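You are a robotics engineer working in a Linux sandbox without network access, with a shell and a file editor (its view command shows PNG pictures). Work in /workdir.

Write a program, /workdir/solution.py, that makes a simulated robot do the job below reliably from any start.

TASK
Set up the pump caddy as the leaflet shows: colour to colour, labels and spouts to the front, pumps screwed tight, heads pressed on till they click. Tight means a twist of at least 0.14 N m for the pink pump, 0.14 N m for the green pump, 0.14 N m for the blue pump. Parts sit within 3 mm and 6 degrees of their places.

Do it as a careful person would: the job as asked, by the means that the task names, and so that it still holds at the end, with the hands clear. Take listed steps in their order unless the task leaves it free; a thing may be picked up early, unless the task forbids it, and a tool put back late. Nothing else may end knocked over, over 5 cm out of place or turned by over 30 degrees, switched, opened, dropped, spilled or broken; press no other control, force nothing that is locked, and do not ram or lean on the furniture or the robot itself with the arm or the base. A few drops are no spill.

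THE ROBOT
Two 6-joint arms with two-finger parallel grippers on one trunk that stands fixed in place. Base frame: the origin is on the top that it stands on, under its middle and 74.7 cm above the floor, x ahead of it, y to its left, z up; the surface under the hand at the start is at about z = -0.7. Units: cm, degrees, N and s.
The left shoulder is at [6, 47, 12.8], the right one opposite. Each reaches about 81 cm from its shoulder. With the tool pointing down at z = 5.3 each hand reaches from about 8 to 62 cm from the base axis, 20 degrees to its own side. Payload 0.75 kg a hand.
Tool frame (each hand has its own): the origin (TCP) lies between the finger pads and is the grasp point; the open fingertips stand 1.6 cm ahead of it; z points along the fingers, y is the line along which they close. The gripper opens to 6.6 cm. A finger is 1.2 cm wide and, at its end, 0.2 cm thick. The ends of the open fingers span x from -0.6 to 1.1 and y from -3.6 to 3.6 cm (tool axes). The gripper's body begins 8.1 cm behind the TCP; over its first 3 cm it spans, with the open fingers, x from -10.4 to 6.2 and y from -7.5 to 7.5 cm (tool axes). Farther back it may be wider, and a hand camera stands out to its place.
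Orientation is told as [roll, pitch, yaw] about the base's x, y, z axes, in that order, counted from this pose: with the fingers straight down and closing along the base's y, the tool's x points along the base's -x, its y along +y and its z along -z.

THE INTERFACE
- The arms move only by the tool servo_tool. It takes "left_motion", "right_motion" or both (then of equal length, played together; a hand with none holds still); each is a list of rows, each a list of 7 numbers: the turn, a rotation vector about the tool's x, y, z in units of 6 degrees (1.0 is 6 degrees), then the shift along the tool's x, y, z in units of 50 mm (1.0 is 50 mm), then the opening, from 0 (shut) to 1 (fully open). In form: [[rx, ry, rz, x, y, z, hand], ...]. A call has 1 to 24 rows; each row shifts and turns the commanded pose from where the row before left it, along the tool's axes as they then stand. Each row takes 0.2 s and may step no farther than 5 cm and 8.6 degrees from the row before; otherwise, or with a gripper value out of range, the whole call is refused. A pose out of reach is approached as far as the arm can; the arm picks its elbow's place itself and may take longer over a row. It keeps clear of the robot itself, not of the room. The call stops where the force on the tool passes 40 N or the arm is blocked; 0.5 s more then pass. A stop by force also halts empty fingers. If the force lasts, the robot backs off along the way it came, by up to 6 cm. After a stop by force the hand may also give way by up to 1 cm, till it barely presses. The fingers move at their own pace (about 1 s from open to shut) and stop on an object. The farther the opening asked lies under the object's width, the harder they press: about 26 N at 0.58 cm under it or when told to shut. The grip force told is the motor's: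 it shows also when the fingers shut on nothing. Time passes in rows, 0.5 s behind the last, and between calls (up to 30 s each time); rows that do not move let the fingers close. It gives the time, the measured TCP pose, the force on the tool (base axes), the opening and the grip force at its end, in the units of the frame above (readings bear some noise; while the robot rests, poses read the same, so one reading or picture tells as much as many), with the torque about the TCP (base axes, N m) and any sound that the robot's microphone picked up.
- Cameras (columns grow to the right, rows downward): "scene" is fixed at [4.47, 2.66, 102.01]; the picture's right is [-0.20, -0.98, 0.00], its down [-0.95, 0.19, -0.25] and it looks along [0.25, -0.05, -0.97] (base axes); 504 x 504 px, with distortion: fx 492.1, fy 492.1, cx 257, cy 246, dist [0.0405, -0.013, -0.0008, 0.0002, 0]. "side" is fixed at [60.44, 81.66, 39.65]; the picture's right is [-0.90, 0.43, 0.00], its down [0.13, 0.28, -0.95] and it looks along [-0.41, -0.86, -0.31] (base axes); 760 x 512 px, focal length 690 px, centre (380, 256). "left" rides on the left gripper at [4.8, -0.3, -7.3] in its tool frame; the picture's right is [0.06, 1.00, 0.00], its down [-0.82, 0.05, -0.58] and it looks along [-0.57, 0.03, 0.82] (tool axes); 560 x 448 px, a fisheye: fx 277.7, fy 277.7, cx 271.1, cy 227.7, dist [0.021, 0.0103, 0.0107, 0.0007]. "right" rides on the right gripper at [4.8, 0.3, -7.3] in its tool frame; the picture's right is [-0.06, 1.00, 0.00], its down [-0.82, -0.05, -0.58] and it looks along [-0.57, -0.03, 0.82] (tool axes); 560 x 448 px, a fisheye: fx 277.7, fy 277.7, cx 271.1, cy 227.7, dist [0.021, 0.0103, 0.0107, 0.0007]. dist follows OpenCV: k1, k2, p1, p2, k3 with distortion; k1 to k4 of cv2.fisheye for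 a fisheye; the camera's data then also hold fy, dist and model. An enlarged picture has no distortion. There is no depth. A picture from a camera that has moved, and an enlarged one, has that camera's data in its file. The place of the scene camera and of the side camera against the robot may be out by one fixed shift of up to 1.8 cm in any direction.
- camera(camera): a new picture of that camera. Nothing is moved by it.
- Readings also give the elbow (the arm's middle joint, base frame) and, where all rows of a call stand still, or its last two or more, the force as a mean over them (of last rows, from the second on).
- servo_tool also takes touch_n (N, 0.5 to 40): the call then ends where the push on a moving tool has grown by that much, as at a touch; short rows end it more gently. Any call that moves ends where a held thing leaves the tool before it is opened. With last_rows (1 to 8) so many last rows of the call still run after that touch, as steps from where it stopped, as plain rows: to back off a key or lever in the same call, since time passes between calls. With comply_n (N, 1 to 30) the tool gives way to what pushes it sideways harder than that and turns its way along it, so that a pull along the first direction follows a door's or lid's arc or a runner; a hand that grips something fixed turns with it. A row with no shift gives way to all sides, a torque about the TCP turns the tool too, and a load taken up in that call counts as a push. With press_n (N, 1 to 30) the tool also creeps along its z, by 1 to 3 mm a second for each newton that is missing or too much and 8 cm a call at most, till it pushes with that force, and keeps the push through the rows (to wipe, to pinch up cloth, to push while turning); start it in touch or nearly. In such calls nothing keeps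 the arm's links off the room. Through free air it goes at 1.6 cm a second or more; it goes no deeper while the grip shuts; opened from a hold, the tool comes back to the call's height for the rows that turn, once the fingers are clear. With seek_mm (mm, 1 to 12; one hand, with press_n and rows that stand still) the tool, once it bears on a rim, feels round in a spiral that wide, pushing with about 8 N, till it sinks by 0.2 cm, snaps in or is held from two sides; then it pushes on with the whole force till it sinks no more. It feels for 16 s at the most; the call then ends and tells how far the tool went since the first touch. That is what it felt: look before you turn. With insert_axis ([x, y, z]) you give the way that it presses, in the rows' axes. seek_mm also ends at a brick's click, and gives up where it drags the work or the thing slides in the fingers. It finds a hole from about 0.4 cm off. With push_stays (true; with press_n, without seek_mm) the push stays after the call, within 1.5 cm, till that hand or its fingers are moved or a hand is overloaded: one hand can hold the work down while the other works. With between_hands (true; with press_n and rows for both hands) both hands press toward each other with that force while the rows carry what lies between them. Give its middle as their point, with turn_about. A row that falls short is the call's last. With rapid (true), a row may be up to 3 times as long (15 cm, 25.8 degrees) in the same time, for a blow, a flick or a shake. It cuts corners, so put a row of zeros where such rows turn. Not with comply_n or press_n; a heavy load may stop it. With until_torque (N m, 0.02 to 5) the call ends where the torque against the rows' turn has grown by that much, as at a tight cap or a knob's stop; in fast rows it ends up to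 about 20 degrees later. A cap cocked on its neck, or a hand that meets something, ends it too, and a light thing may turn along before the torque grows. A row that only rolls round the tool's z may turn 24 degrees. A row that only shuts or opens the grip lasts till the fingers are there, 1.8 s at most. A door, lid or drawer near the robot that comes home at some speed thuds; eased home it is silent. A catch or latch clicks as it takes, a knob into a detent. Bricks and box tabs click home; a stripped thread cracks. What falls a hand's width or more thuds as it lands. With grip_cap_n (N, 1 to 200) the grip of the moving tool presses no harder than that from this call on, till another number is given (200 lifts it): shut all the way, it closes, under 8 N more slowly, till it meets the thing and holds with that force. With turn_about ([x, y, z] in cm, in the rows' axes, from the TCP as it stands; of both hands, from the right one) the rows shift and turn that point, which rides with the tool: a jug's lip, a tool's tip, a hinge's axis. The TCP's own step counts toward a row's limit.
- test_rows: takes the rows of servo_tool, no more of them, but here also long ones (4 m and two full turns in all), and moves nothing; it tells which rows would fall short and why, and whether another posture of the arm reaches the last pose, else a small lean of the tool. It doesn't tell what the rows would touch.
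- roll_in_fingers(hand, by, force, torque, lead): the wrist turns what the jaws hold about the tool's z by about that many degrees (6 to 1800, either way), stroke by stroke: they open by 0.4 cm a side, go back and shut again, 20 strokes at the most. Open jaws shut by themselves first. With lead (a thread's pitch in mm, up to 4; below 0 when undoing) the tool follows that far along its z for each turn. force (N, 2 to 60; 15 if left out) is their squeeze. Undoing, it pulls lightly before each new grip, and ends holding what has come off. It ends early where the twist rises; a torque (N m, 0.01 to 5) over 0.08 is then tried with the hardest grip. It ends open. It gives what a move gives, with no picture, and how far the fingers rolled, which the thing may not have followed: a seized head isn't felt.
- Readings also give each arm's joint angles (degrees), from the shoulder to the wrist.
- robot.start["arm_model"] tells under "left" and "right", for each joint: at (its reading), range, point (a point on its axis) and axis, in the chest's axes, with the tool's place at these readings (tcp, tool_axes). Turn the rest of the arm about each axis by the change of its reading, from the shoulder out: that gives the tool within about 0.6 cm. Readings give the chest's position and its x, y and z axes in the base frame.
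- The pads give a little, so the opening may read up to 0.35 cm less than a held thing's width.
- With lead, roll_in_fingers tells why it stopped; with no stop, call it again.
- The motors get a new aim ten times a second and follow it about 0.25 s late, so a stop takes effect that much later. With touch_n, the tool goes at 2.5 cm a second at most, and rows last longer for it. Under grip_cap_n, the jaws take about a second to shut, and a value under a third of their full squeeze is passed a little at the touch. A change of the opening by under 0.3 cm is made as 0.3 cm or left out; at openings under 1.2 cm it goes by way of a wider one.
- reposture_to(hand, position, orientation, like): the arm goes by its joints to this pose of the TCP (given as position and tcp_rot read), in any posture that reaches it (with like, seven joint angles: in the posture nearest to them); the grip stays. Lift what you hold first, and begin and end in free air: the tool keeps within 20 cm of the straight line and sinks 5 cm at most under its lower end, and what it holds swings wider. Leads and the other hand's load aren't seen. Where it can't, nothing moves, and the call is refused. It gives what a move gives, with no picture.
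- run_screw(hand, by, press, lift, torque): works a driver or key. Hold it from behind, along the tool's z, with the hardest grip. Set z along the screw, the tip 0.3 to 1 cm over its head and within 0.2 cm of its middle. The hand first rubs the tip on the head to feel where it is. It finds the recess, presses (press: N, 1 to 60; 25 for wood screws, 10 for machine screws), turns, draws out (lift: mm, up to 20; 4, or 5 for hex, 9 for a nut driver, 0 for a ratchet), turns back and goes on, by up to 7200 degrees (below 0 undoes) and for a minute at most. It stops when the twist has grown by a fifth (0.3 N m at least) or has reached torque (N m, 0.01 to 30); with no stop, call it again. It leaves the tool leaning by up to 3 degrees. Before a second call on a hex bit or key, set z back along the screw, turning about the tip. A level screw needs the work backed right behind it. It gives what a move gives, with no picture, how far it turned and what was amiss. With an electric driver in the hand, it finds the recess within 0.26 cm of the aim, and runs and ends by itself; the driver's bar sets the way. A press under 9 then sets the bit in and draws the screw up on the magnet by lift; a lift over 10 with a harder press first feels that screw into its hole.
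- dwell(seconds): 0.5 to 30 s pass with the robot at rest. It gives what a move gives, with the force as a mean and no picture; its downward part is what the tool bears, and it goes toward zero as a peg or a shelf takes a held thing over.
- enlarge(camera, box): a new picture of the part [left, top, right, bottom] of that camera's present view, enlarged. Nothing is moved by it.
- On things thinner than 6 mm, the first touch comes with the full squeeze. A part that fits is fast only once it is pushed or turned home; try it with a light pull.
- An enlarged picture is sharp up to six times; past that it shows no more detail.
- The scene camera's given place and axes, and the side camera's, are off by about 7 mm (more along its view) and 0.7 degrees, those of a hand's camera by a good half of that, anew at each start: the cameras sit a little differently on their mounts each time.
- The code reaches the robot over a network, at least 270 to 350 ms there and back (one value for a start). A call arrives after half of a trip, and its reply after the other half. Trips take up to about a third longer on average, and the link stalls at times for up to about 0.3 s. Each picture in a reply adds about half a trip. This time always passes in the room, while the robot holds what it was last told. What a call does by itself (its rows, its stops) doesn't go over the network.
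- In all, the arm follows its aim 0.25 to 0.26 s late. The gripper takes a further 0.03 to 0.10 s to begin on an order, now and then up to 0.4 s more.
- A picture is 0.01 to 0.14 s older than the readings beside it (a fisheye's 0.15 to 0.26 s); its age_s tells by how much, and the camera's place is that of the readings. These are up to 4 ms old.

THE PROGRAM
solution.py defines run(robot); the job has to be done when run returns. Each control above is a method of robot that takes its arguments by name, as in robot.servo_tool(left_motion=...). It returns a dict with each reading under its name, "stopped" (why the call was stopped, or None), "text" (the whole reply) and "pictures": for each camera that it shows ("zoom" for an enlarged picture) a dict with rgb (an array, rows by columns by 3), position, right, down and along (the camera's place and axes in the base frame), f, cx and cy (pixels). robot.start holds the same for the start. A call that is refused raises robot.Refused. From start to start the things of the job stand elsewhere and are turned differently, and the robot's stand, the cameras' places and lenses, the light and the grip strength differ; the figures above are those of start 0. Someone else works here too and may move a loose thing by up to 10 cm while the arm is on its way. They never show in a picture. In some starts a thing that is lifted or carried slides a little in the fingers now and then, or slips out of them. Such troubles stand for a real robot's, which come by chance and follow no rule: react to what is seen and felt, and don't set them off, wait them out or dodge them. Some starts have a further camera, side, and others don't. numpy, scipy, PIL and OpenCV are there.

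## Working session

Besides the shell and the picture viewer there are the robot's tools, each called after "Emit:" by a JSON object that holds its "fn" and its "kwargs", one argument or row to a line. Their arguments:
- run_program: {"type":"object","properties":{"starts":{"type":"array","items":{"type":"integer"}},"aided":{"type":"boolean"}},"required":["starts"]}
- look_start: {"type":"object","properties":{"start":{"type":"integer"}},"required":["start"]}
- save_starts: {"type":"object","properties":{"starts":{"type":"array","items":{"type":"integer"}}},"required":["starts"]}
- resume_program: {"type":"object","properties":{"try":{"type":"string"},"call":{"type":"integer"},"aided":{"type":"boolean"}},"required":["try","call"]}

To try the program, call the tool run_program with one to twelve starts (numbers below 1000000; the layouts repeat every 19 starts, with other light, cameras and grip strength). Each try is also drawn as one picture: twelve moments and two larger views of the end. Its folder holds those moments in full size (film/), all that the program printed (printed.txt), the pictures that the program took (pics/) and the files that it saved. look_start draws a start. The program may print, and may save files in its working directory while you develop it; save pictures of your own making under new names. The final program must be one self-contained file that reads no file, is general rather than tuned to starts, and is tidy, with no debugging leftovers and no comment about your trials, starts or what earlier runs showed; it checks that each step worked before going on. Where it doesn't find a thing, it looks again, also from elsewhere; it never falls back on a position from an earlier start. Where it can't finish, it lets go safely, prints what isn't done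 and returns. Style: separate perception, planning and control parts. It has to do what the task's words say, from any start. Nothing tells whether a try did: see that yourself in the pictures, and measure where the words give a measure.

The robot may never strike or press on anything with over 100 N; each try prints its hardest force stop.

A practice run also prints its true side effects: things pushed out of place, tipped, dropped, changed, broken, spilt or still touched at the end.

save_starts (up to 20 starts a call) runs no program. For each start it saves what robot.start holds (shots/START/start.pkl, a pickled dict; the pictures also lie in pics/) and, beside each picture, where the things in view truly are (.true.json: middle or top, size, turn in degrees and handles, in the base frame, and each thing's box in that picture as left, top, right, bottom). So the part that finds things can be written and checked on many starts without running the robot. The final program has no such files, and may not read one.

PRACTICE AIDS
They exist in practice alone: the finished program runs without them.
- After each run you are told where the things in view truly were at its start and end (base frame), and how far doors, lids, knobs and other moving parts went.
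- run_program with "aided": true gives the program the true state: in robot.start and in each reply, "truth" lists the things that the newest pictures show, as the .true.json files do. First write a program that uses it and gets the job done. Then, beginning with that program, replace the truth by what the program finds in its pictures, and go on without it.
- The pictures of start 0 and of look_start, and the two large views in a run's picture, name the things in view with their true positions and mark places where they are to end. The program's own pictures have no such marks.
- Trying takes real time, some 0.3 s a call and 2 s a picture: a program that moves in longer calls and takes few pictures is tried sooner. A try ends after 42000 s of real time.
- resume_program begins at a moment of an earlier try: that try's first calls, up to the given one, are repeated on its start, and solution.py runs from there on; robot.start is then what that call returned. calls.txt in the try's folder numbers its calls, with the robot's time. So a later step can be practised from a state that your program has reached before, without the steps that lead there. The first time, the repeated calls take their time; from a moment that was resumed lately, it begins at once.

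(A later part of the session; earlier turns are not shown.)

```bash
cd /workdir && ls && wc -l src/*
```

```text
bak
dev
pics
runs
shots
solution.py
src
start0
truth_all.txt
v
    34 src/00_head.py
   173 src/10_geometry.py
   225 src/20_models.py
   358 src/25_parts.py
   291 src/30_vision.py
   167 src/32_search.py
    84 src/35_calib.py
   328 src/40_sight.py
   302 src/50_planning.py
   251 src/60_control.py
   542 src/70_task.py
  2755 total
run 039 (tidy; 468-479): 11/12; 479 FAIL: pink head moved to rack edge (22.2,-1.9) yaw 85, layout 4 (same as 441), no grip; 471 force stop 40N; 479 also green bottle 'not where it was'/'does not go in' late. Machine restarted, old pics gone
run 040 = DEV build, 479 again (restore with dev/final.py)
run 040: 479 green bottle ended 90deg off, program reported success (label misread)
```

```bash
cd /workdir && cat src/40_sight*
```

```text
# ======================================================================================
# Perception: the scene camera
# ======================================================================================

def resting_spread(part, place, shift, turn_deg):
    """The covariance of a part's pose as it rests on something."""
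    tilt = 0.3 if tilt_of(place) < 25 * DEG else 2.0
    pivot = place[:3, 3] if part.seated else apply(place, part.middle)
    return carried(spread([shift, shift, 0.15], [tilt, tilt, turn_deg]), pivot, place[:3, 3])


def loose_spread(part, place, shift, turn_deg):
    """The covariance of the pose of a part that may lie in any way."""
    return carried(spread(shift, turn_deg), apply(place, part.middle), place[:3, 3])


def fit_part(picture, part, place, doubts, others, least_points=12):
    """Fits a part near a pose with ever wider covariances; a wider one has to give clearly more support."""
    best, best_worth = None, -math.inf
    for handicap, doubt in zip(itertools.count(0, 0.08), doubts):
        if best_worth > 0.93 - handicap:
            break
        things = [part.at(place, doubt)] + [other.at(seen=False) for other in others if other.name != part.name]
        fit = Fit(picture, things, spacing=4.0)
        support = fit.support[part.name] if fit.count[part.name] > least_points else 0.0
        log("measure", part.name, "sup %.2f n %d" % (support, fit.count[part.name]), fmt(twist_between(place, fit.poses[part.name])), "at", fit.poses[part.name][:3, 3])
        found = fit.poses[part.name]
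        if not part.turn_told_by(fit.met[part.name]):
            found = found @ pose(rot(Z * yaw_of(inverse(found) @ place)))
        if support - handicap > best_worth:
            best, best_worth = Match(support, found), support - handicap
            kept = fit  # DEV
    keep_picture(picture, kept)
    return best


def side_colours(picture, bottle, things):
    """For each side of a bottle, from the front round to the right: +1 a label, -1 plain, 0 not seen."""
    eye, verdicts = picture.pose[:3, 3], np.zeros(4)
    patch = np.array([[x, -BOTTLE_WIDTH / 2, LABEL_HEIGHT + z]
                      for x in np.linspace(-1.2, 1.2, 5) for z in np.linspace(-1.4, 1.4, 6)])
    for k in range(4):
        side = bottle.pose @ pose(rot(Z * k * math.pi / 2))
        points = apply(side, patch)
        pixels = picture.project(points)
        shown = picture.shows(pixels) & (unit(eye - points) @ -side[:3, 1] > 0.3)
        if shown.any():
            shown[shown] = ~hidden(eye, points[shown], things)
        if shown.sum() >= 8 and np.sqrt(np.linalg.eigvalsh(np.cov(pixels[shown].T))[0]) > 1.5:
            coloured = picture.sample(picture.mask(bottle.colour), pixels[shown]).mean()
            log(bottle.name, "side", k, "coloured %.2f facing %.2f" % (coloured, unit(eye - points[0]) @ -side[:3, 1]))
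            verdicts[k] = 1 if coloured < 0.35 else -1 if coloured > 0.8 else 0
    return verdicts


class SceneCamera:
    """Finds the caddy and the parts from above."""

    def __init__(self, robot):
        self.robot = robot
        self.world, self.picture = None, None
        self.first_picture, self.first_bare = None, None  # the first survey, and where no part lay in it
        self.placing = np.eye(4)  # from the camera's told pose to its true pose in the world

    def shoot(self):
        self.picture = Picture(self.robot.camera(camera="scene")["pictures"]["scene"])
        self.set_placing(self.placing)
        return self.picture

    def set_placing(self, placing):
        self.placing, self.picture.pose = placing, placing @ self.picture.told

    def enlarge(self, points, border, own_white=False):
        """An enlarged picture of these points, as a rule with the same white as the whole one."""
        whole = self.picture
        pixels = whole.project(points)
        half = np.ptp(pixels, axis=0).max() / 2 + border * whole.f[0] / whole.pose[2, 3]
        half = np.clip(half, whole.size.min() / 12, whole.size.min() / 2 - 1)
        middle = np.clip((pixels.min(0) + pixels.max(0)) / 2, half, whole.size - 1 - half)
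        box = [int(round(value)) for value in (*(middle - half), *(middle + half))]
        data = self.robot.enlarge(camera="scene", box=box)["pictures"]["zoom"]
        same = whole.rgb[box[1]:box[3], box[0]:box[2]].mean((0, 1))
        picture = Picture(data, None if own_white else data["rgb"].mean((0, 1)) / same)
        picture.pose = self.placing @ picture.told
        return picture

    def fit_caddy(self, place, order):
        """Fits the caddy near a pose in the base frame. Gives the support and the placing that goes with it."""
        caddy, fits = Thing("caddy", caddy_shape(order), np.eye(4)), []
        self.set_placing(inverse(place))
        near = self.enlarge(caddy.shape.vertices, 3)
        for shift, turn in ((0.3, 2.0), (1.5, 4.0)):
            near.pose = self.placing @ near.told
            doubt = carried(spread([shift, shift, 2.0], [0.7, 0.7, turn]), np.zeros(3), near.pose[:3, 3])
            fits.append(Match(Fit(near, [caddy], doubt).support["caddy"], near.pose @ inverse(near.told)))
        log("caddy", [round(fit.score, 2) for fit in fits], place[:3, 3], order)
        return fits[1] if fits[1].score > fits[0].score + 0.08 else fits[0]

    def find_caddy(self):
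        """Sets up the world about the caddy, by the help of the other cameras if need be. Gives None if none shows."""
        self.placing = np.eye(4)
        views = [self.shoot(), self.enlarge(box_corners((15, 45), (-25, 25), (0,)), 3, own_white=True)]
        views += [Picture(data) for name, data in self.robot.start["pictures"].items() if name != "scene"]
        for bleached, view in itertools.product((False, True), views):
            guesses = caddy_guesses(view, np.zeros(3), bleached)[:6]
            fits = [(*self.fit_caddy(place, order), order) for place, order in guesses]
            support, placing, order = max(fits, key=lambda fit: fit[0], default=(0.0, None, None))
            if support > 0.7:
                self.set_placing(placing)
                self.world = World(order, placing)
                return self.world
        return None

    def still_there(self, part):
        if part.pose is None:
            return False
        score, place = Search(self.picture, part, self.world).match(part.pose, 4)
        return score > 0.62 and np.linalg.norm(place[:3, 3] - part.pose[:3, 3]) < 0.7

    def find(self, part):
        """Searches the last picture for a lost part, likelier close to where it was, and checks it enlarged."""
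        def merit(match):
            return match.score - 0.003 * np.linalg.norm((apply(match.place, part.middle) - part.last_seen)[:2])

        best, looked_at = None, []
        for guess in sorted(Search(self.picture, part, self.world).candidates(), key=merit, reverse=True)[:5]:
            middle = apply(guess.place, part.middle)
            if any(np.linalg.norm(middle - point) < 4 for point in looked_at):
                continue
            looked_at.append(middle)
            picture = self.enlarge(apply(guess.place, part.shape.vertices), 3)
            for score, place in Search(picture, part, self.world).candidates()[:3] + [guess]:
                doubts = [resting_spread(part, place, shift, 4) for shift in (0.2, 0.5)]
                support, found = fit_part(picture, part, place, doubts, self.world.things())
                worth = merit(Match(0.4 * score + 0.6 * support, place))
                log(part.name, "cand %.2f sup %.2f" % (score, support), found[:3, 3], found[2, :3])
                if (score > 0.55 or support > 0.8) and (not best or worth > best[0]):
                    best = worth, found, picture
            if best and best[0] > 0.68:
                break
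        if best and best[0] > 0.4:
            part.note(best[1])
            if isinstance(part, Bottle):
                part.note_sides(side_colours(best[2], part, self.world.things(part)))

    def follow_caddy(self):
        """Notes where the caddy stands, should it have been pushed."""
        world, caddy = self.world, self.world.caddy
        for place in [caddy.pose] + [place for place, _ in caddy_guesses(self.picture, world.base[:3, 3])[:3]]:
            contents = [part.at(place @ inverse(caddy.pose) @ part.pose)
                        for part in world.parts if part.over_seat(part.pose)]
            doubts = [spread([shift, shift, 0.01], [0.01, 0.01, 4 * shift]) for shift in (0.2, 1.0)]
            corners = caddy.shape.vertices
            support, found = fit_part(self.enlarge(apply(place, corners), 3), caddy, place, doubts, contents)
            if abs(apply(found, corners) - apply(caddy.pose, corners)).max() < 0.4 and support > 0.4:
                return
            if support > 0.6:
                world.move_caddy(found)
                return

    def survey(self):
        """Brings the poses of the loose things up to date."""
        world, picture = self.world, self.shoot()
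        if self.first_picture:
            picture.arrived = picture.unlike(self.first_picture) * self.first_bare
            picture.still_bare = self.first_bare - picture.arrived
            self.follow_caddy()
        parts = (*world.bottles, *world.heads, *world.pumps, world.trough)
        moved = [part for part in parts if not (part.caught or part.over_seat(part.pose) or self.still_there(part))]
        for part in moved:
            part.lose()
        for part in moved:
            self.find(part)
        if world.rack is None:
            world.add_rack()
        if not self.first_picture:
            covered = sum(paint(picture, thing.pose, thing.shape.solids, 0, picture.size, 1.0)
                          for thing in world.things(world.caddy))
            self.first_picture, self.first_bare = picture, cv2.dilate(covered, np.ones((9, 9))) == 0


# ======================================================================================
# Perception: the hand cameras
# ======================================================================================

class HandCamera:
    """Measures, from close by, where its hand truly is and how the parts lie."""

    HELD_FAST, SLIPPED = spread([0.15, 0.1, 0.15], [0.6, 0.8, 1.0]), spread([0.6, 0.15, 0.6], [2, 10, 6])
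    MOUNT_GUESSES = box_corners((-0.6, 0, 0.6), (-0.6, 0, 0.6), (-1.6, -0.8, 0, 0.8, 1.6))  # in the camera's frame
    LEAST_SUPPORT = 0.55

    def __init__(self, robot, arm, world):
        self.robot, self.arm, self.world = robot, arm, world
        self.white, self.picture = None, None
        self.doubt = None  # the covariance of the last picture's pose
        self.misses_caddy = False  # whether that picture should show the caddy plainly and does not

    def shoot(self):
        arm = self.arm
        data = self.robot.camera(camera=arm.side)["pictures"][arm.side]
        self.picture = Picture(data, self.white)
        arm.q = arm.kinematics.refine(arm.q, self.picture.told @ inverse(arm.told_mount))
        self.picture.pose = arm.tool @ arm.calibration.mount
        self.doubt = arm.calibration.camera_spread(arm.q)
        return self.picture

    def look(self):
        """Takes a picture and brings the poses of the hand and of its load up to date."""
        self.shoot()
        if self.arm.held:
            self.measure_load()
        self.fix_hand()

    def riders(self):
        arm = self.arm
        fingers = Thing("fingers", fingers_shape(round(arm.width, 1)), arm.tool, seen=False)
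        return [fingers] + ([arm.held.at(arm.load, seen=False)] if arm.held else [])

    def scenery(self, *without):
        return [t.at(seen=False) for t in self.world.things(self.arm.held, *without)]

    def fix_hand(self, seed=np.eye(4)):
        """Corrects the hand's pose by the caddy in the last picture. Tells whether enough of the caddy showed."""
        arm, picture, caddy = self.arm, self.picture, self.world.caddy
        before, picture.pose = picture.pose, seed @ picture.pose
        riders = [t.at(seed @ t.pose) for t in self.riders()]
        fit = Fit(picture, [caddy.at()] + self.scenery(caddy), self.doubt, riders)
        log("fix", arm.side, "sup %.2f n %d" % (fit.support["caddy"], fit.count["caddy"]), fmt(twist_between(before, picture.pose)))
        keep_picture(picture, fit)
        self.misses_caddy = fit.expected["caddy"] > 100 and fit.support["caddy"] < 0.3
        if fit.support["caddy"] < 0.65 or fit.count["caddy"] < 40:
            picture.pose = before
            return False
        arm.calibration.add_sighting(arm.q, picture.pose, np.linalg.inv(fit.weight - 0.99 * fit.prior_weight))
        arm.correction = rigid(picture.pose @ inverse(arm.calibration.camera(arm.q)[0]))
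        self.doubt = fit.spreads["camera"]
        return True

    def first_fix(self):
        """Like fix_hand, for a hand that may be centimetres from where it is thought to be."""
        guesses = caddy_guesses(self.picture, self.world.base[:3, 3])
        seeds = [inverse(place) for place, _ in guesses if np.linalg.norm(place[:3, 3]) < 12]
        return any(self.fix_hand(seed) for seed in seeds[:2] + [np.eye(4)])

    def fix_mount(self):
        """Finds the camera's place on the hand from the open fingers in the last picture."""
        arm, picture, fits = self.arm, self.picture, []
        fingers = Thing("fingers", fingers_shape(round(arm.width, 2)), np.eye(4))
        for offset in self.MOUNT_GUESSES:
            picture.pose = arm.told_mount @ pose(position=offset)
            fit = Fit(picture, [fingers], spread(0.3, 0.35))
            fits.append((fit.support["fingers"], picture.pose, fit.spreads["camera"]))
        support, mount, covariance = max(fits, key=lambda found: found[0])
        log("mount", "sup %.2f" % support, fmt(twist_between(arm.told_mount, mount)))
        if support > 0.8:
            arm.calibration.add_mount_sighting(mount, covariance + spread(0.03, 0.05))
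        picture.pose = arm.tool @ arm.calibration.mount

    def measure(self, part, place, doubts):
        """Fits a part that is not in the hand; the doubt about the camera's pose adds to those about its own."""
        seen_from = carried(self.doubt, self.picture.pose[:3, 3], place[:3, 3])
        doubts = [doubt + seen_from for doubt in doubts]
        return fit_part(self.picture, part, place, doubts, self.scenery() + self.riders())

    def measure_at_rest(self, part, place, shift=0.3, turn_deg=3.0):
        doubts = [resting_spread(part, place, k * shift, k * turn_deg) for k in (1, 3)]
        return self.measure(part, place, doubts + [loose_spread(part, place, 1.5 * shift, 2 * turn_deg)])

    def locate(self, part, place, shift=0.3, turn_deg=3.0):
        """The pose of a part that rests near `place`, level or else askew; None if it does not show there."""
        support, found = self.measure_at_rest(part, place, shift, turn_deg)
        return found if support > self.LEAST_SUPPORT else None

    def sight(self, part, place):
        """Notes and gives the pose of a part that has to be near `place`."""
        found = self.locate(part, place)
        if found is None:
            part.lose()
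            raise Trouble(f"the {part.name} is not where it was")
        part.note(found)
        return part.pose

    def search(self, part):
        """Searches the whole of the last picture for a part, however it lies. Gives its pose or None."""
        search = Search(self.picture, part, self.world, self.riders())
        believed = [] if part.pose is None else [part.pose]
        guesses = [match.place for match in search.candidates()[:3] if match.score > 0.4]
        suspects = [apply(place, part.middle) for place in believed + guesses[:1]]

        def level_fits():
            for place in believed + guesses + ([part.seat] if part.colour and part.host_in_place else []):
                yield self.measure_at_rest(part, place)

        def askew_fits():
            for place, axis in itertools.product(believed, (X, -X, Y, -Y)):
                tilted = place @ pose(rot(axis * 14 * DEG), part.middle) @ pose(position=-part.middle)
                yield self.measure(part, tilted, [loose_spread(part, tilted, 0.8, 7)])
            for middle in suspects if suspects and np.ptp(suspects, axis=0).max() > 3 else suspects[-1:]:
                for _, place in search.askew(middle)[:10]:
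                    yield self.measure(part, place, [loose_spread(part, place, 0.4, 6)])

        best = Match(self.LEAST_SUPPORT, None)
        for fits, lead in ((level_fits(), 0.04), (askew_fits(), 0.1)):
            for match in fits:
                if match.score > best.score + lead and self.world.bears(part, match.place):
                    best = match
                if best.score > 0.85:
                    return best.place
        return best.place

    def measure_load(self):
        """Finds how the load lies in the fingers; a wide departure from the last hold is fitted anew."""
        arm = self.arm
        for _ in range(3):
            tool, load = arm.tool, arm.load
            doubts = [carried(doubt, tool[:3, 3], load[:3, 3], tool[:3, :3])
                      for doubt in (self.HELD_FAST, self.SLIPPED)]
            support, found = fit_part(self.picture, arm.held, load, doubts, self.scenery() + self.riders(), 36)
            if support > 0.62:
                arm.hold = rigid(inverse(tool) @ found)
            if np.linalg.norm(twist_between(load, arm.load)[3:]) < 6 * DEG:
                return

    def read_label(self, bottle):
        bottle.note_sides(side_colours(self.picture, bottle, self.scenery(bottle) + self.riders()))
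```

```bash
cd /workdir && cat src/30_vision* | head -140; cat src/25_parts*
```

```text
# ======================================================================================
# Perception: pictures
# ======================================================================================

HUE_RANGES = {"pink": (318, 366), "green": (88, 160), "blue": (198, 240)}


def ramp(value, low, high):
    return np.clip((value - low) / (high - low), 0, 1)


class Picture:
    """A white-balanced picture with its lens. `pose` is the camera's: x right, y down, z along the view."""

    def __init__(self, data, white=None):
        self.f = np.array([data["f"], data.get("fy", data["f"])])
        self.centre = np.array([data["cx"], data["cy"]])
        self.fisheye = data.get("model") == "fisheye"
        self.dist = np.asarray(data.get("dist", np.zeros(5)), float)
        self.told = rigid(pose(np.c_[data["right"], data["down"], data["along"]], data["position"]))
        self.pose = self.told
        self.white = self.white_of(data["rgb"]) if white is None else white
        self.rgb = (data["rgb"] / self.white).astype(np.float32)
        self.size = np.array(self.rgb.shape[1::-1])
        self.hsv = cv2.cvtColor(cv2.GaussianBlur(self.rgb, (0, 0), 0.6), cv2.COLOR_RGB2HSV)
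        self.arrived = np.zeros_like(self.rgb[..., 0])  # where something is known to have come into the view
        self.still_bare = np.zeros_like(self.arrived)  # where no part was found before and nothing has changed since
        self._masks = {}

    @staticmethod
    def white_of(rgb):
        pixels = cv2.blur(rgb, (3, 3)).reshape(-1, 3).astype(float)
        darkest = pixels.min(1)
        return np.maximum(np.median(pixels[darkest >= np.percentile(darkest, 96)], axis=0), 1.0)

    def mask(self, colour):
        """How well each pixel fits the colour, from 0 to 1."""
        if colour not in self._masks:
            hue, saturation, value = cv2.split(self.hsv)
            low, high = HUE_RANGES[colour]
            off = abs((hue - (low + high) / 2 + 180) % 360 - 180) - (high - low) / 2
            self._masks[colour] = (ramp(off, 6, -2) * ramp(saturation, 0.14, 0.26)
                                   * ramp(saturation * value, 0.03, 0.06)).astype(np.float32)
        return self._masks[colour]

    def warmth(self):
        """How much more red than blue each pixel has."""
        red, _, blue = cv2.split(cv2.GaussianBlur(self.rgb, (0, 0), 1.0) + 0.01)
        return np.log(red / blue)

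    def greyness(self, board_warmth):
        """How much greyer than the beige work board each pixel is, from 0 to 1."""
        coloured = np.max([self.mask(colour) for colour in COLOURS], axis=0)
        return (ramp(board_warmth - self.warmth, 0.025, 0.07) * (1 - coloured)).astype(np.float32)

    def unlike(self, earlier):
        """How unlike an earlier picture from the same place each pixel is, from 0 to 1."""
        now, then = (np.log(cv2.GaussianBlur(picture.rgb, (0, 0), 0.8) + 0.15) for picture in (self, earlier))
        return ramp(abs(now - then - np.median(now - then, axis=(0, 1))).max(-1), 0.07, 0.17).astype(np.float32)

    def lens(self, local):
        """Pixels of points given in the camera's frame."""
        x, y, z = local[..., 0], local[..., 1], local[..., 2]
        if self.fisheye:
            r = np.maximum(np.hypot(x, y), 1e-9)
            angle = np.arctan2(r, z)
            scale = angle * np.polyval(np.r_[self.dist[3::-1], 1], np.minimum(angle, 1.4) ** 2) / r
            return np.stack([x * scale, y * scale], -1) * self.f + self.centre
        x, y = x / np.maximum(z, 1e-3), y / np.maximum(z, 1e-3)
        k1, k2, p1, p2, k3 = self.dist
        r2 = np.minimum(x * x + y * y, 1.5)
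        scale = 1 + r2 * (k1 + r2 * (k2 + r2 * k3))
        return np.stack([x * scale + 2 * p1 * x * y + p2 * (r2 + 2 * x * x),
                         y * scale + 2 * p2 * x * y + p1 * (r2 + 2 * y * y)], -1) * self.f + self.centre

    def project(self, points):
        return self.lens(apply(inverse(self.pose), points))

    def rays(self, pixels):
        pixels = np.asarray(pixels, float)
        flat = (pixels - self.centre) / self.f
        for _ in range(8):
            r = np.maximum(np.linalg.norm(flat, axis=-1, keepdims=True), 1e-9)
            local = np.concatenate([flat / r * np.sin(r), np.cos(r)] if self.fisheye else [flat, np.ones_like(r)], -1)
            flat = flat + 0.8 * (pixels - self.lens(local)) / self.f
        return unit(local) @ self.pose[:3, :3].T

    def on_level(self, pixels, z):
        """The points at height z that show at these pixels."""
        rays, eye = self.rays(pixels), self.pose[:3, 3]
        return eye + rays * ((z - eye[2]) / np.minimum(rays[..., 2:], -1e-3))

    def shows(self, pixels, margin=3.0):
        inside = np.all((pixels > margin) & (pixels < self.size - 1 - margin), axis=-1)
        if self.fisheye:
            inside &= np.linalg.norm((pixels - self.centre) / self.f, axis=-1) < 1.06
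        return inside

    @staticmethod
    def sample(layer, pixels):
        pixels = np.atleast_2d(pixels).astype(np.float32)
        grid = pixels if pixels.ndim == 3 else pixels[:, None]
        values = cv2.remap(layer, grid, None, cv2.INTER_LINEAR, borderMode=cv2.BORDER_REPLICATE)
        return values if pixels.ndim == 3 else values[:, 0]


# ======================================================================================
# Perception: fitting models to the edges in a picture
# ======================================================================================

def hidden(eye, points, things, own=None, skip=None, colour=None):
    """Which points the things hide from the eye. Solids of `colour` also blot out what lies before them."""
    result, rays = np.zeros(len(points), bool), points - eye
    lengths = np.linalg.norm(rays, axis=1)
    for thing in things:
        local_eye, local_rays = apply(inverse(thing.pose), eye), rays @ thing.pose[:3, :3]
        for solid in thing.shape.solids:
            if solid is skip and thing is own:
                continue
            to_middle = solid.middle - local_eye
            near = np.linalg.norm(np.cross(local_rays, to_middle), axis=1) < (solid.radius + 0.3) * lengths
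            near &= ~result
            if near.any():
                enter, leave = solid.crossing(local_eye, local_rays[near], -0.03 if thing is own else 0.12)
                end = np.inf if colour in COLOURS and solid.edge == colour else 1 - 0.3 / lengths[near]
                result[near] = (enter < leave) & (leave > 0) & (enter < end)
    return result


def expected_edges(picture, thing, things, spacing):
    """Points on the thing's visible edges, about `spacing` pixels apart.

    Gives the points in the thing's frame, the edges' outward normals in the picture, their looks and weights.
    """
    eye = picture.pose[:3, 3]
    local_eye = apply(inverse(thing.pose), eye)
    lines = [(s.outline(local_eye), s, s) for s in thing.shape.solids if s.edge]


class Space:
    """Tells how near points come to a set of things."""

    def __init__(self, things):
        placed = [(solid, thing.pose) for thing in things for solid in thing.shape.solids]
        self.middles = np.array([apply(T, solid.middle) for solid, T in placed])
        self.radii = np.array([solid.radius for solid, _ in placed])
        self.normals = [solid.normals @ T[:3, :3].T for solid, T in placed]
        self.offsets = [solid.offsets + normals @ T[:3, 3] for (solid, T), normals in zip(placed, self.normals)]

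    def clearance(self, points, limit=4.0):
        bounds = cdist(self.middles, points) - self.radii[:, None]
        for k in np.flatnonzero(bounds.min(1) < limit):
            near = points[bounds[k] < limit]
            if len(near):
                limit = min(limit, (near @ self.normals[k].T - self.offsets[k]).max(1).min())
        return limit


class Grip:
    """A way to hold a part: `tool` is the tool's pose in the part's frame."""

    def __init__(self, point, closing_deg, lean_deg, pad, width, cost=0.0):
        """The pad point (in the tool's frame) lies on the part's point; the fingers lean about their closing line."""
        closing = rot(Z * closing_deg * DEG) @ Y
        along = rot(closing * lean_deg * DEG) @ -Z
        R = np.c_[np.cross(closing, along), closing, along]
        self.tool, self.point = pose(R, point - R @ pad), np.asarray(point, float)
        self.lean, self.width = lean_deg, width
        self.pinch = width < 0.5  # on a wall so thin that the opening does not tell whether it is held
        self.cost = cost + (lean_deg / 35) ** 2 * (1.0 if lean_deg < 0 else 1.5)


class Part(Thing):
    """One of the things to be put together. `pose` is None until it has been found."""

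    kind = None
    FULL_TURN = 2 * math.pi
    period = FULL_TURN  # turned about its own axis by this, its outline is the same; 0 if round
    turns = (0.0,)  # turns about its own axis that make no difference to the job
    ups = (Z,)  # which of its own directions mostly point up when it lies loose
    flanks = ()  # which ones may point up when it is laid down on the way to being set upright
    mass = 0.02  # kg
    spare = 1.6  # how much wider than the part the fingers open to take it
    approach = 5.0  # the straight stretch along the fingers before a grip and after letting go
    gates = ()  # the heights over its seat at which it has to find its way into an opening, the highest first
    lead_in = 0.65  # how far it is lowered past a gate to tell that it is in
    proud = 0.0  # how high over its seat it stands until it is screwed or pressed home
    clings = False  # whether it is apt to stay on a finger that has let go of it
    play = 0.12  # how far from where its seat is thought to be it can sit
    turn_allowed = 4.5 * DEG  # how far from the front it may seem to be turned
    seating_force = 6.0  # N
    grips = ()

    def __init__(self, colour, shape, seat, host):
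        super().__init__(f"{colour} {self.kind}" if colour else self.kind, shape, None)
        self.colour = colour
        self.own_seat, self.host = seat, host  # its place in the frame of the thing that takes it
        self.guest = None  # the part that it takes in turn
        self.seated = False  # whether the last look showed it in its seat
        self.caught = False  # whether a thread or a catch holds it there
        self.fastened = not self.proud
        self.last_seen = np.zeros(3)
        self.body = [s for s in shape.solids if s.edge == colour or not colour]
        corners = np.vstack([s.vertices for s in self.body])
        self.middle = (corners.min(0) + corners.max(0)) / 2

    @property
    def seat(self):
        return self.host.pose @ self.own_seat

    @property
    def hosts(self):
        """The things that bear it, from its own host down to the caddy."""
        return [self.host] + (self.host.hosts if isinstance(self.host, Part) else [])

    @property
    def upright(self):
        return tilt_of(self.pose) < 25 * DEG

    @property
    def all_ups(self):
        """Directions of its own, evenly spread, that stand for all the ways in which it can lie askew."""
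        return [rot(Z * turn) @ rot(X * tilt) @ Z for tilt in np.linspace(0, math.pi, 9)
                for count in [max(1, round(2.5 * self.period * math.sin(tilt)))]
                for turn in np.linspace(0, self.period, count, endpoint=False)]

    @property
    def host_in_place(self):
        return all(host.seated for host in self.hosts[:-1])

    @property
    def ready_to_seat(self):
        return True

    @property
    def done(self):
        return self.seated and self.fastened and self.faces_front

    @property
    def faces_front(self):
        yaw = yaw_of(inverse(self.seat) @ self.pose)
        return not self.period or min(abs(wrap(yaw - turn)) for turn in self.turns) < self.turn_allowed

    @property
    def turned_to_fit(self):
        return self.faces_front

    def steady(self, place):
        """Whether it can stay in this pose without leaning on something."""
        return True

    def shows_to(self, eye, others):
        """How well a camera there would see whether it sits right, from 0 to 1."""
        return 1.0

    def over_seat(self, place, within=1.5):
        return self.host_in_place and place is not None and np.linalg.norm(place[:2, 3] - self.seat[:2, 3]) < within

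    def note(self, place):
        """Takes in a measured pose. In its seat the part stands upright, within its play."""
        self.pose, self.last_seen = place, apply(place, self.middle)
        self.seated = (self.over_seat(place, 0.2 + self.play) and self.ready_to_seat and self.turned_to_fit
                       and tilt_of(place) < 5 * DEG and -0.4 < self.height_over_seat < 0.3 + 1.3 * self.proud)
        if self.seated:
            least, most = [-self.play, -self.play, 0], [self.play, self.play, 2 * self.proud]
            offset = np.clip((place - self.seat)[:3, 3], least, most)
            self.pose = level_pose(*self.seat[:3, 3] + offset, yaw_of(place))
        elif not self.over_seat(place):
            self.caught, self.fastened = False, not self.proud

    @property
    def height_over_seat(self):
        """Of its highest point."""
        return apply(self.pose, self.shape.vertices)[:, 2].max() - apply(self.seat, self.shape.vertices)[:, 2].max()

    def lose(self):
        if self.pose is not None:
            self.last_seen = apply(self.pose, self.middle)
        self.pose, self.seated = None, False

    def resting(self, up, yaw, x, y, ground):
        """The pose in which it rests on the ground with its middle over (x, y)."""
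        R = rot(Z * yaw) @ rot_between(up, Z)
        middle = R @ self.middle
        return pose(R, [x - middle[0], y - middle[1], ground - (self.shape.vertices @ R[2]).min()])

    def rests(self):
        """Which of its own directions may point up when it is put down on the way, the preferred one first."""
        return [Z] + ([] if self.upright else sorted(self.flanks, key=lambda up: -up @ self.pose[2, :3])[:2])

    def lift(self, place):
        """How far it is to be drawn straight up from this pose."""
        return 2.0 + (self.gates[0] if self.over_seat(place) else 0.0)


class Trough(Part):
    kind, period, turns, gates = "trough", math.pi, (0.0, math.pi), (CADDY_SIZE[2] - SLOT_FLOOR,)
    grips = [Grip([x, side * (TROUGH_SIZE[1] - width) / 2, TROUGH_SIZE[2]], 0, lean, [0.3, 0, 1.0], width,
                  cost + abs(x + 2.5) / 5)
             for side, width, cost, xs in ((0, TROUGH_SIZE[1], 0.0, (-2.5, 0.0, 2.5)),
                                           (0, TROUGH_SIZE[1], 3.0, (-6.0, 6.0)),
                                           (1, TROUGH_WALL, 4.0, (-2.5,)), (-1, TROUGH_WALL, 4.0, (-2.5,)))
             for x in xs for lean in (0, -15, -30, -45, 15, 30)]

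    def __init__(self, caddy):
        super().__init__(None, trough_shape(), level_pose(0, SLOT_Y, SLOT_FLOOR), caddy)

    def steady(self, place):
        return abs(place[2, :3]).max() > math.cos(16 * DEG)


class Bottle(Part):
    kind, period, ups, gates = "bottle", math.pi / 2, (Z, Y), (CADDY_SIZE[2] - POCKET_FLOOR,)
    flanks, mass, approach, seating_force = (X, Y, -X, -Y), 0.2, 6.5, 10.0
    grips = [Grip([0, 0, height], closing, lean, [0.2, 0, FINGERTIP - depth], BOTTLE_WIDTH, cost)
             for height, depth, cost, leans in ((7.4, 1.0, 0.0, (0, -15, -30, -45, 15, 30)),
                                                (5.8, 0.4, 0.5, (-45, -60, -75, 45, 60)),
                                                (4.8, 0.5, 0.0, (-90, 90)),
                                                (2.8, 0.4, 1.0, (-90, 90, -115, 115, -135, 135)),
                                                (5.5, -0.4, 2.0, (-60, -90, 60, 90)),
                                                (4.5, -1.35, 6.0, (-90, 90)))
             for closing in (0, 90, 180, 270) for lean in leans]

    def __init__(self, colour, caddy, x):
        super().__init__(colour, bottle_shape(colour), level_pose(x, POCKET_Y, POCKET_FLOOR), caddy)
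        self.forget_label()

    @property
    def ready_to_seat(self):
        return self.label_known

    def shows_to(self, eye, others):
        """Counts the sides that may bear the label."""
        sides = [0] if self.label_known else np.flatnonzero(self.sides >= min(0, self.sides.max()))
        normals = np.array([self.pose[:3, :3] @ rot(Z * side * math.pi / 2) @ -Y for side in sides])
        points = apply(self.pose, LABEL_HEIGHT * Z) + normals * BOTTLE_WIDTH / 2
        return (ramp((unit(eye - points) * normals).sum(1), 0.3, 0.5) * ~hidden(eye, points, others)).sum()

    def note(self, place):
        super().note(place)
        self.reshape()

    def lose(self):
        super().lose()
        self.forget_label()

    def reshape(self):
        """Out of its seat, its shape includes the parts that are fast on it."""
        fast = [] if self.seated or self.guest is None else [self.guest.caught, self.guest.guest.caught]
        self.shape = bottle_shape(self.colour, self.label_known, sum(fast))

    def forget_label(self):
        self.label_known = False
        self.sides = np.zeros(4)  # for each side, from the front round to the right: above 0 a label, below 0 plain
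        self.reshape()

    def note_sides(self, verdicts):
        """Takes in what a picture showed of its sides, and turns the pose's front to the label once that is sure."""
        self.sides = self.sides + verdicts
        best, second = np.argsort(-self.sides, kind="stable")[:2]
        self.label_known = self.sides[best] > max(0, self.sides[second]) or self.sides[best] == 0 > self.sides[second]
        if self.label_known:
            self.pose, self.sides = self.pose @ pose(rot(Z * best * math.pi / 2)), np.roll(self.sides, -best)
        self.note(self.pose)


class Pump(Part):
    kind, period, turns, ups = "pump", 0.0, np.arange(24) * 15 * DEG, (Z, unit([0, 1, 0.17]))
    gates = (TUBE_LENGTH + BOTTLE_HEIGHT - COLLAR_SEAT, BOTTLE_HEIGHT - COLLAR_SEAT)
    flanks, lead_in, proud, play, clings = ups[1:], 0.52, 0.75, 0.25, True
    grips = [Grip([0, 0, 1.15 if lean else 1.0], 0, lean, [0.25 if lean else 0.0, 0, 1.0], 2 * COLLAR_RADIUS)
             for lean in (0, -15, -30, -45, -60, -85, 15, 30, 45, 60, 85)]
    twisting_grips = [Grip([0, 0, 1.0], closing, 0, [0, 0, 1.0], 2 * COLLAR_RADIUS) for closing in range(0, 360, 10)]

    def __init__(self, colour, bottle):
        super().__init__(colour, pump_shape(colour), level_pose(0, 0, COLLAR_SEAT), bottle)
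        bottle.guest = self
        self.twist = 0.0  # N m, as read when it was last turned

    def resting(self, up, yaw, x, y, ground):
        """Upright, it hangs in the rack."""
        return level_pose(x, y, RACK_HEIGHT, yaw) if up[2] == 1 else super().resting(up, yaw, x, y, ground)

    def rests(self):
        return super().rests()[1:]

    def lift(self, place):
        return super().lift(place) if self.over_seat(place) or tilt_of(place) > 25 * DEG else TUBE_LENGTH + 1.5


class Head(Part):
    kind, gates, spare, approach = "head", (STEM_TOP - HEAD_SEAT,), 1.2, 4.5
    lead_in, proud, play, turn_allowed, seating_force = 0.47, 0.4, 0.25, 3.5 * DEG, 10.0
    grips = [Grip([0, 0, 1.75], side + off, lean, [0.2, 0, 0.8], 2 * HEAD_RADIUS, (off / 40) ** 2)
             for side in (90, 270) for off in (0, -18, 18, -35, 35) for lean in (0, -15, -30, -45, 15, 30, 45)]
    pressing_grips = [Grip([0, 0, 1.75], side + off, lean, [0.2, 0, 0.8], 2 * HEAD_RADIUS,
                           cost + (off / 40) ** 2 + abs(lean) / 3)
                      for side, cost in ((90, 0.4), (270, 0.0))
                      for off in (0, -18, 18, -35, 35) for lean in (0, -8, 8, -15, 15)]

    def __init__(self, colour, pump):
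        super().__init__(colour, head_shape(colour), level_pose(0, 0, HEAD_SEAT), pump)
        pump.guest = self

    @property
    def seat(self):
        """The spout points to the caddy's front, however the pump is turned."""
        return pose(self.hosts[-1].pose[:3, :3], apply(self.host.pose, self.own_seat[:3, 3]))

    @property
    def turned_to_fit(self):
        return True

    def turn_told_by(self, points):
        return (points[:, 1] < -2.0).sum() >= 7

    def shows_to(self, eye, others):
        """Its turn shows by both of its ends, and they do not stand out against a thing of their own colour."""
        spout = box_corners((-0.7, 0.7), (-2.5, -3.4, -SPOUT_REACH), (1.75,))
        rim = np.array([rot(Z * angle) @ [1.5, 0, 1.85] for angle in np.linspace(0, math.pi, 5)])
        return 1.0 - max(hidden(eye, apply(self.pose, end), others, colour=self.colour).mean() for end in (spout, rim))


def ground_level(x, y):
    """The height of the work top."""
    return 0.0 if y > BOARD_FRONT and x < BOARD_END else -BOARD_THICKNESS


def in_work_area(x, y):
    return abs(x) < 52 and -34 < y < LEAFLET_FOOT


class World:
    """What is known about the work place. `base` is the pose of the robot's base frame in it."""

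    def __init__(self, order, base):
        self.base = base
        self.caddy = Thing("caddy", caddy_shape(order), np.eye(4))
        self.leaflet = Thing("leaflet", leaflet_shape(), np.eye(4))
        self.top = Thing("top", WORK_TOP, np.eye(4))
        self.rack = None
        self.trough = Trough(self.caddy)
        self.bottles = [Bottle(colour, self.caddy, k * POCKET_PITCH) for colour, k in zip(order, (-1, 0, 1))]
        self.pumps = [Pump(bottle.colour, bottle) for bottle in self.bottles]
        self.heads = [Head(pump.colour, pump) for pump in self.pumps]
        self.steps = [[self.trough], self.bottles, self.pumps, self.heads]
        self.parts = sum(self.steps, [])

    def add_rack(self):
        """The rack stands under the pumps that hang in it."""
        points = np.array([p.pose[:2, 3] for p in self.pumps if p.pose is not None and p.upright and not p.seated])
        if len(points) > 1:
            a, b = max(itertools.combinations(points, 2), key=lambda ends: np.linalg.norm(ends[0] - ends[1]))
            place = level_pose(*(a + b) / 2, 0, heading(b - a) - math.pi / 2)
            self.rack = Thing("rack", rack_shape(), place)

    def move_caddy(self, place):
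        for part in [part for part in self.parts if part.over_seat(part.pose)]:
            part.pose = place @ inverse(self.caddy.pose) @ part.pose
            part.last_seen = apply(part.pose, part.middle)
        self.caddy.pose = place

    def things(self, *without):
        """The things on the work top whose poses are known; a bottle out of its seat stands for what is fast on it."""
        parts = [part for part in self.parts if part.pose is not None and (part.host_in_place or not part.caught)]
        return [t for t in (self.caddy, self.leaflet, self.rack, *parts) if t is not None and t not in without]

    def obstacles(self, *without):
        fixtures = [self.top, Thing("next", NEXT_STATION, np.eye(4)), Thing("stands", ROBOT_STANDS, self.base)]
        return self.things(*without) + [t for t in fixtures if t not in without]

    def surface(self, x, y):
        """The height of the caddy or else of the work top."""
        on_caddy = np.all(abs(apply(inverse(self.caddy.pose), [x, y, 0])) < CADDY_SIZE / 2)
        return CADDY_SIZE[2] if on_caddy else ground_level(x, y)

    def in_caddy_body(self, points, depth=0.7):
        """Which points lie that deep in the caddy itself, not in one of its hollows."""
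        x, y, z = apply(inverse(self.caddy.pose), points).T

        def within(middle_x, middle_y, size, grown):
            return (abs(x - middle_x) < size[0] / 2 + grown) & (abs(y - middle_y) < size[1] / 2 + grown)

        pockets = np.any([within(k * POCKET_PITCH, POCKET_Y, [POCKET_WIDTH] * 2, depth) for k in (-1, 0, 1)], axis=0)
        surface = np.select([pockets, within(0, SLOT_Y, SLOT_SIZE, depth)], [POCKET_FLOOR, SLOT_FLOOR], CADDY_SIZE[2])
        return within(0, 0, CADDY_SIZE, -depth) & (z < surface - depth)

    def bears(self, part, place):
        """Whether a part can rest in a pose: not sunk into the top or the caddy, and steady or leaning on something."""
        points = apply(place, part.shape.skin)
        lowest, grounds = points[:, 2].min(), [ground_level(x, y) for x, y, _ in points]
        if lowest < min(grounds) - 0.5 or self.in_caddy_body(points).any():
            return False
        return (lowest < max(grounds) + 0.6 and part.steady(place)
                or Space(self.obstacles(part, self.top)).clearance(points) < 0.5)
```

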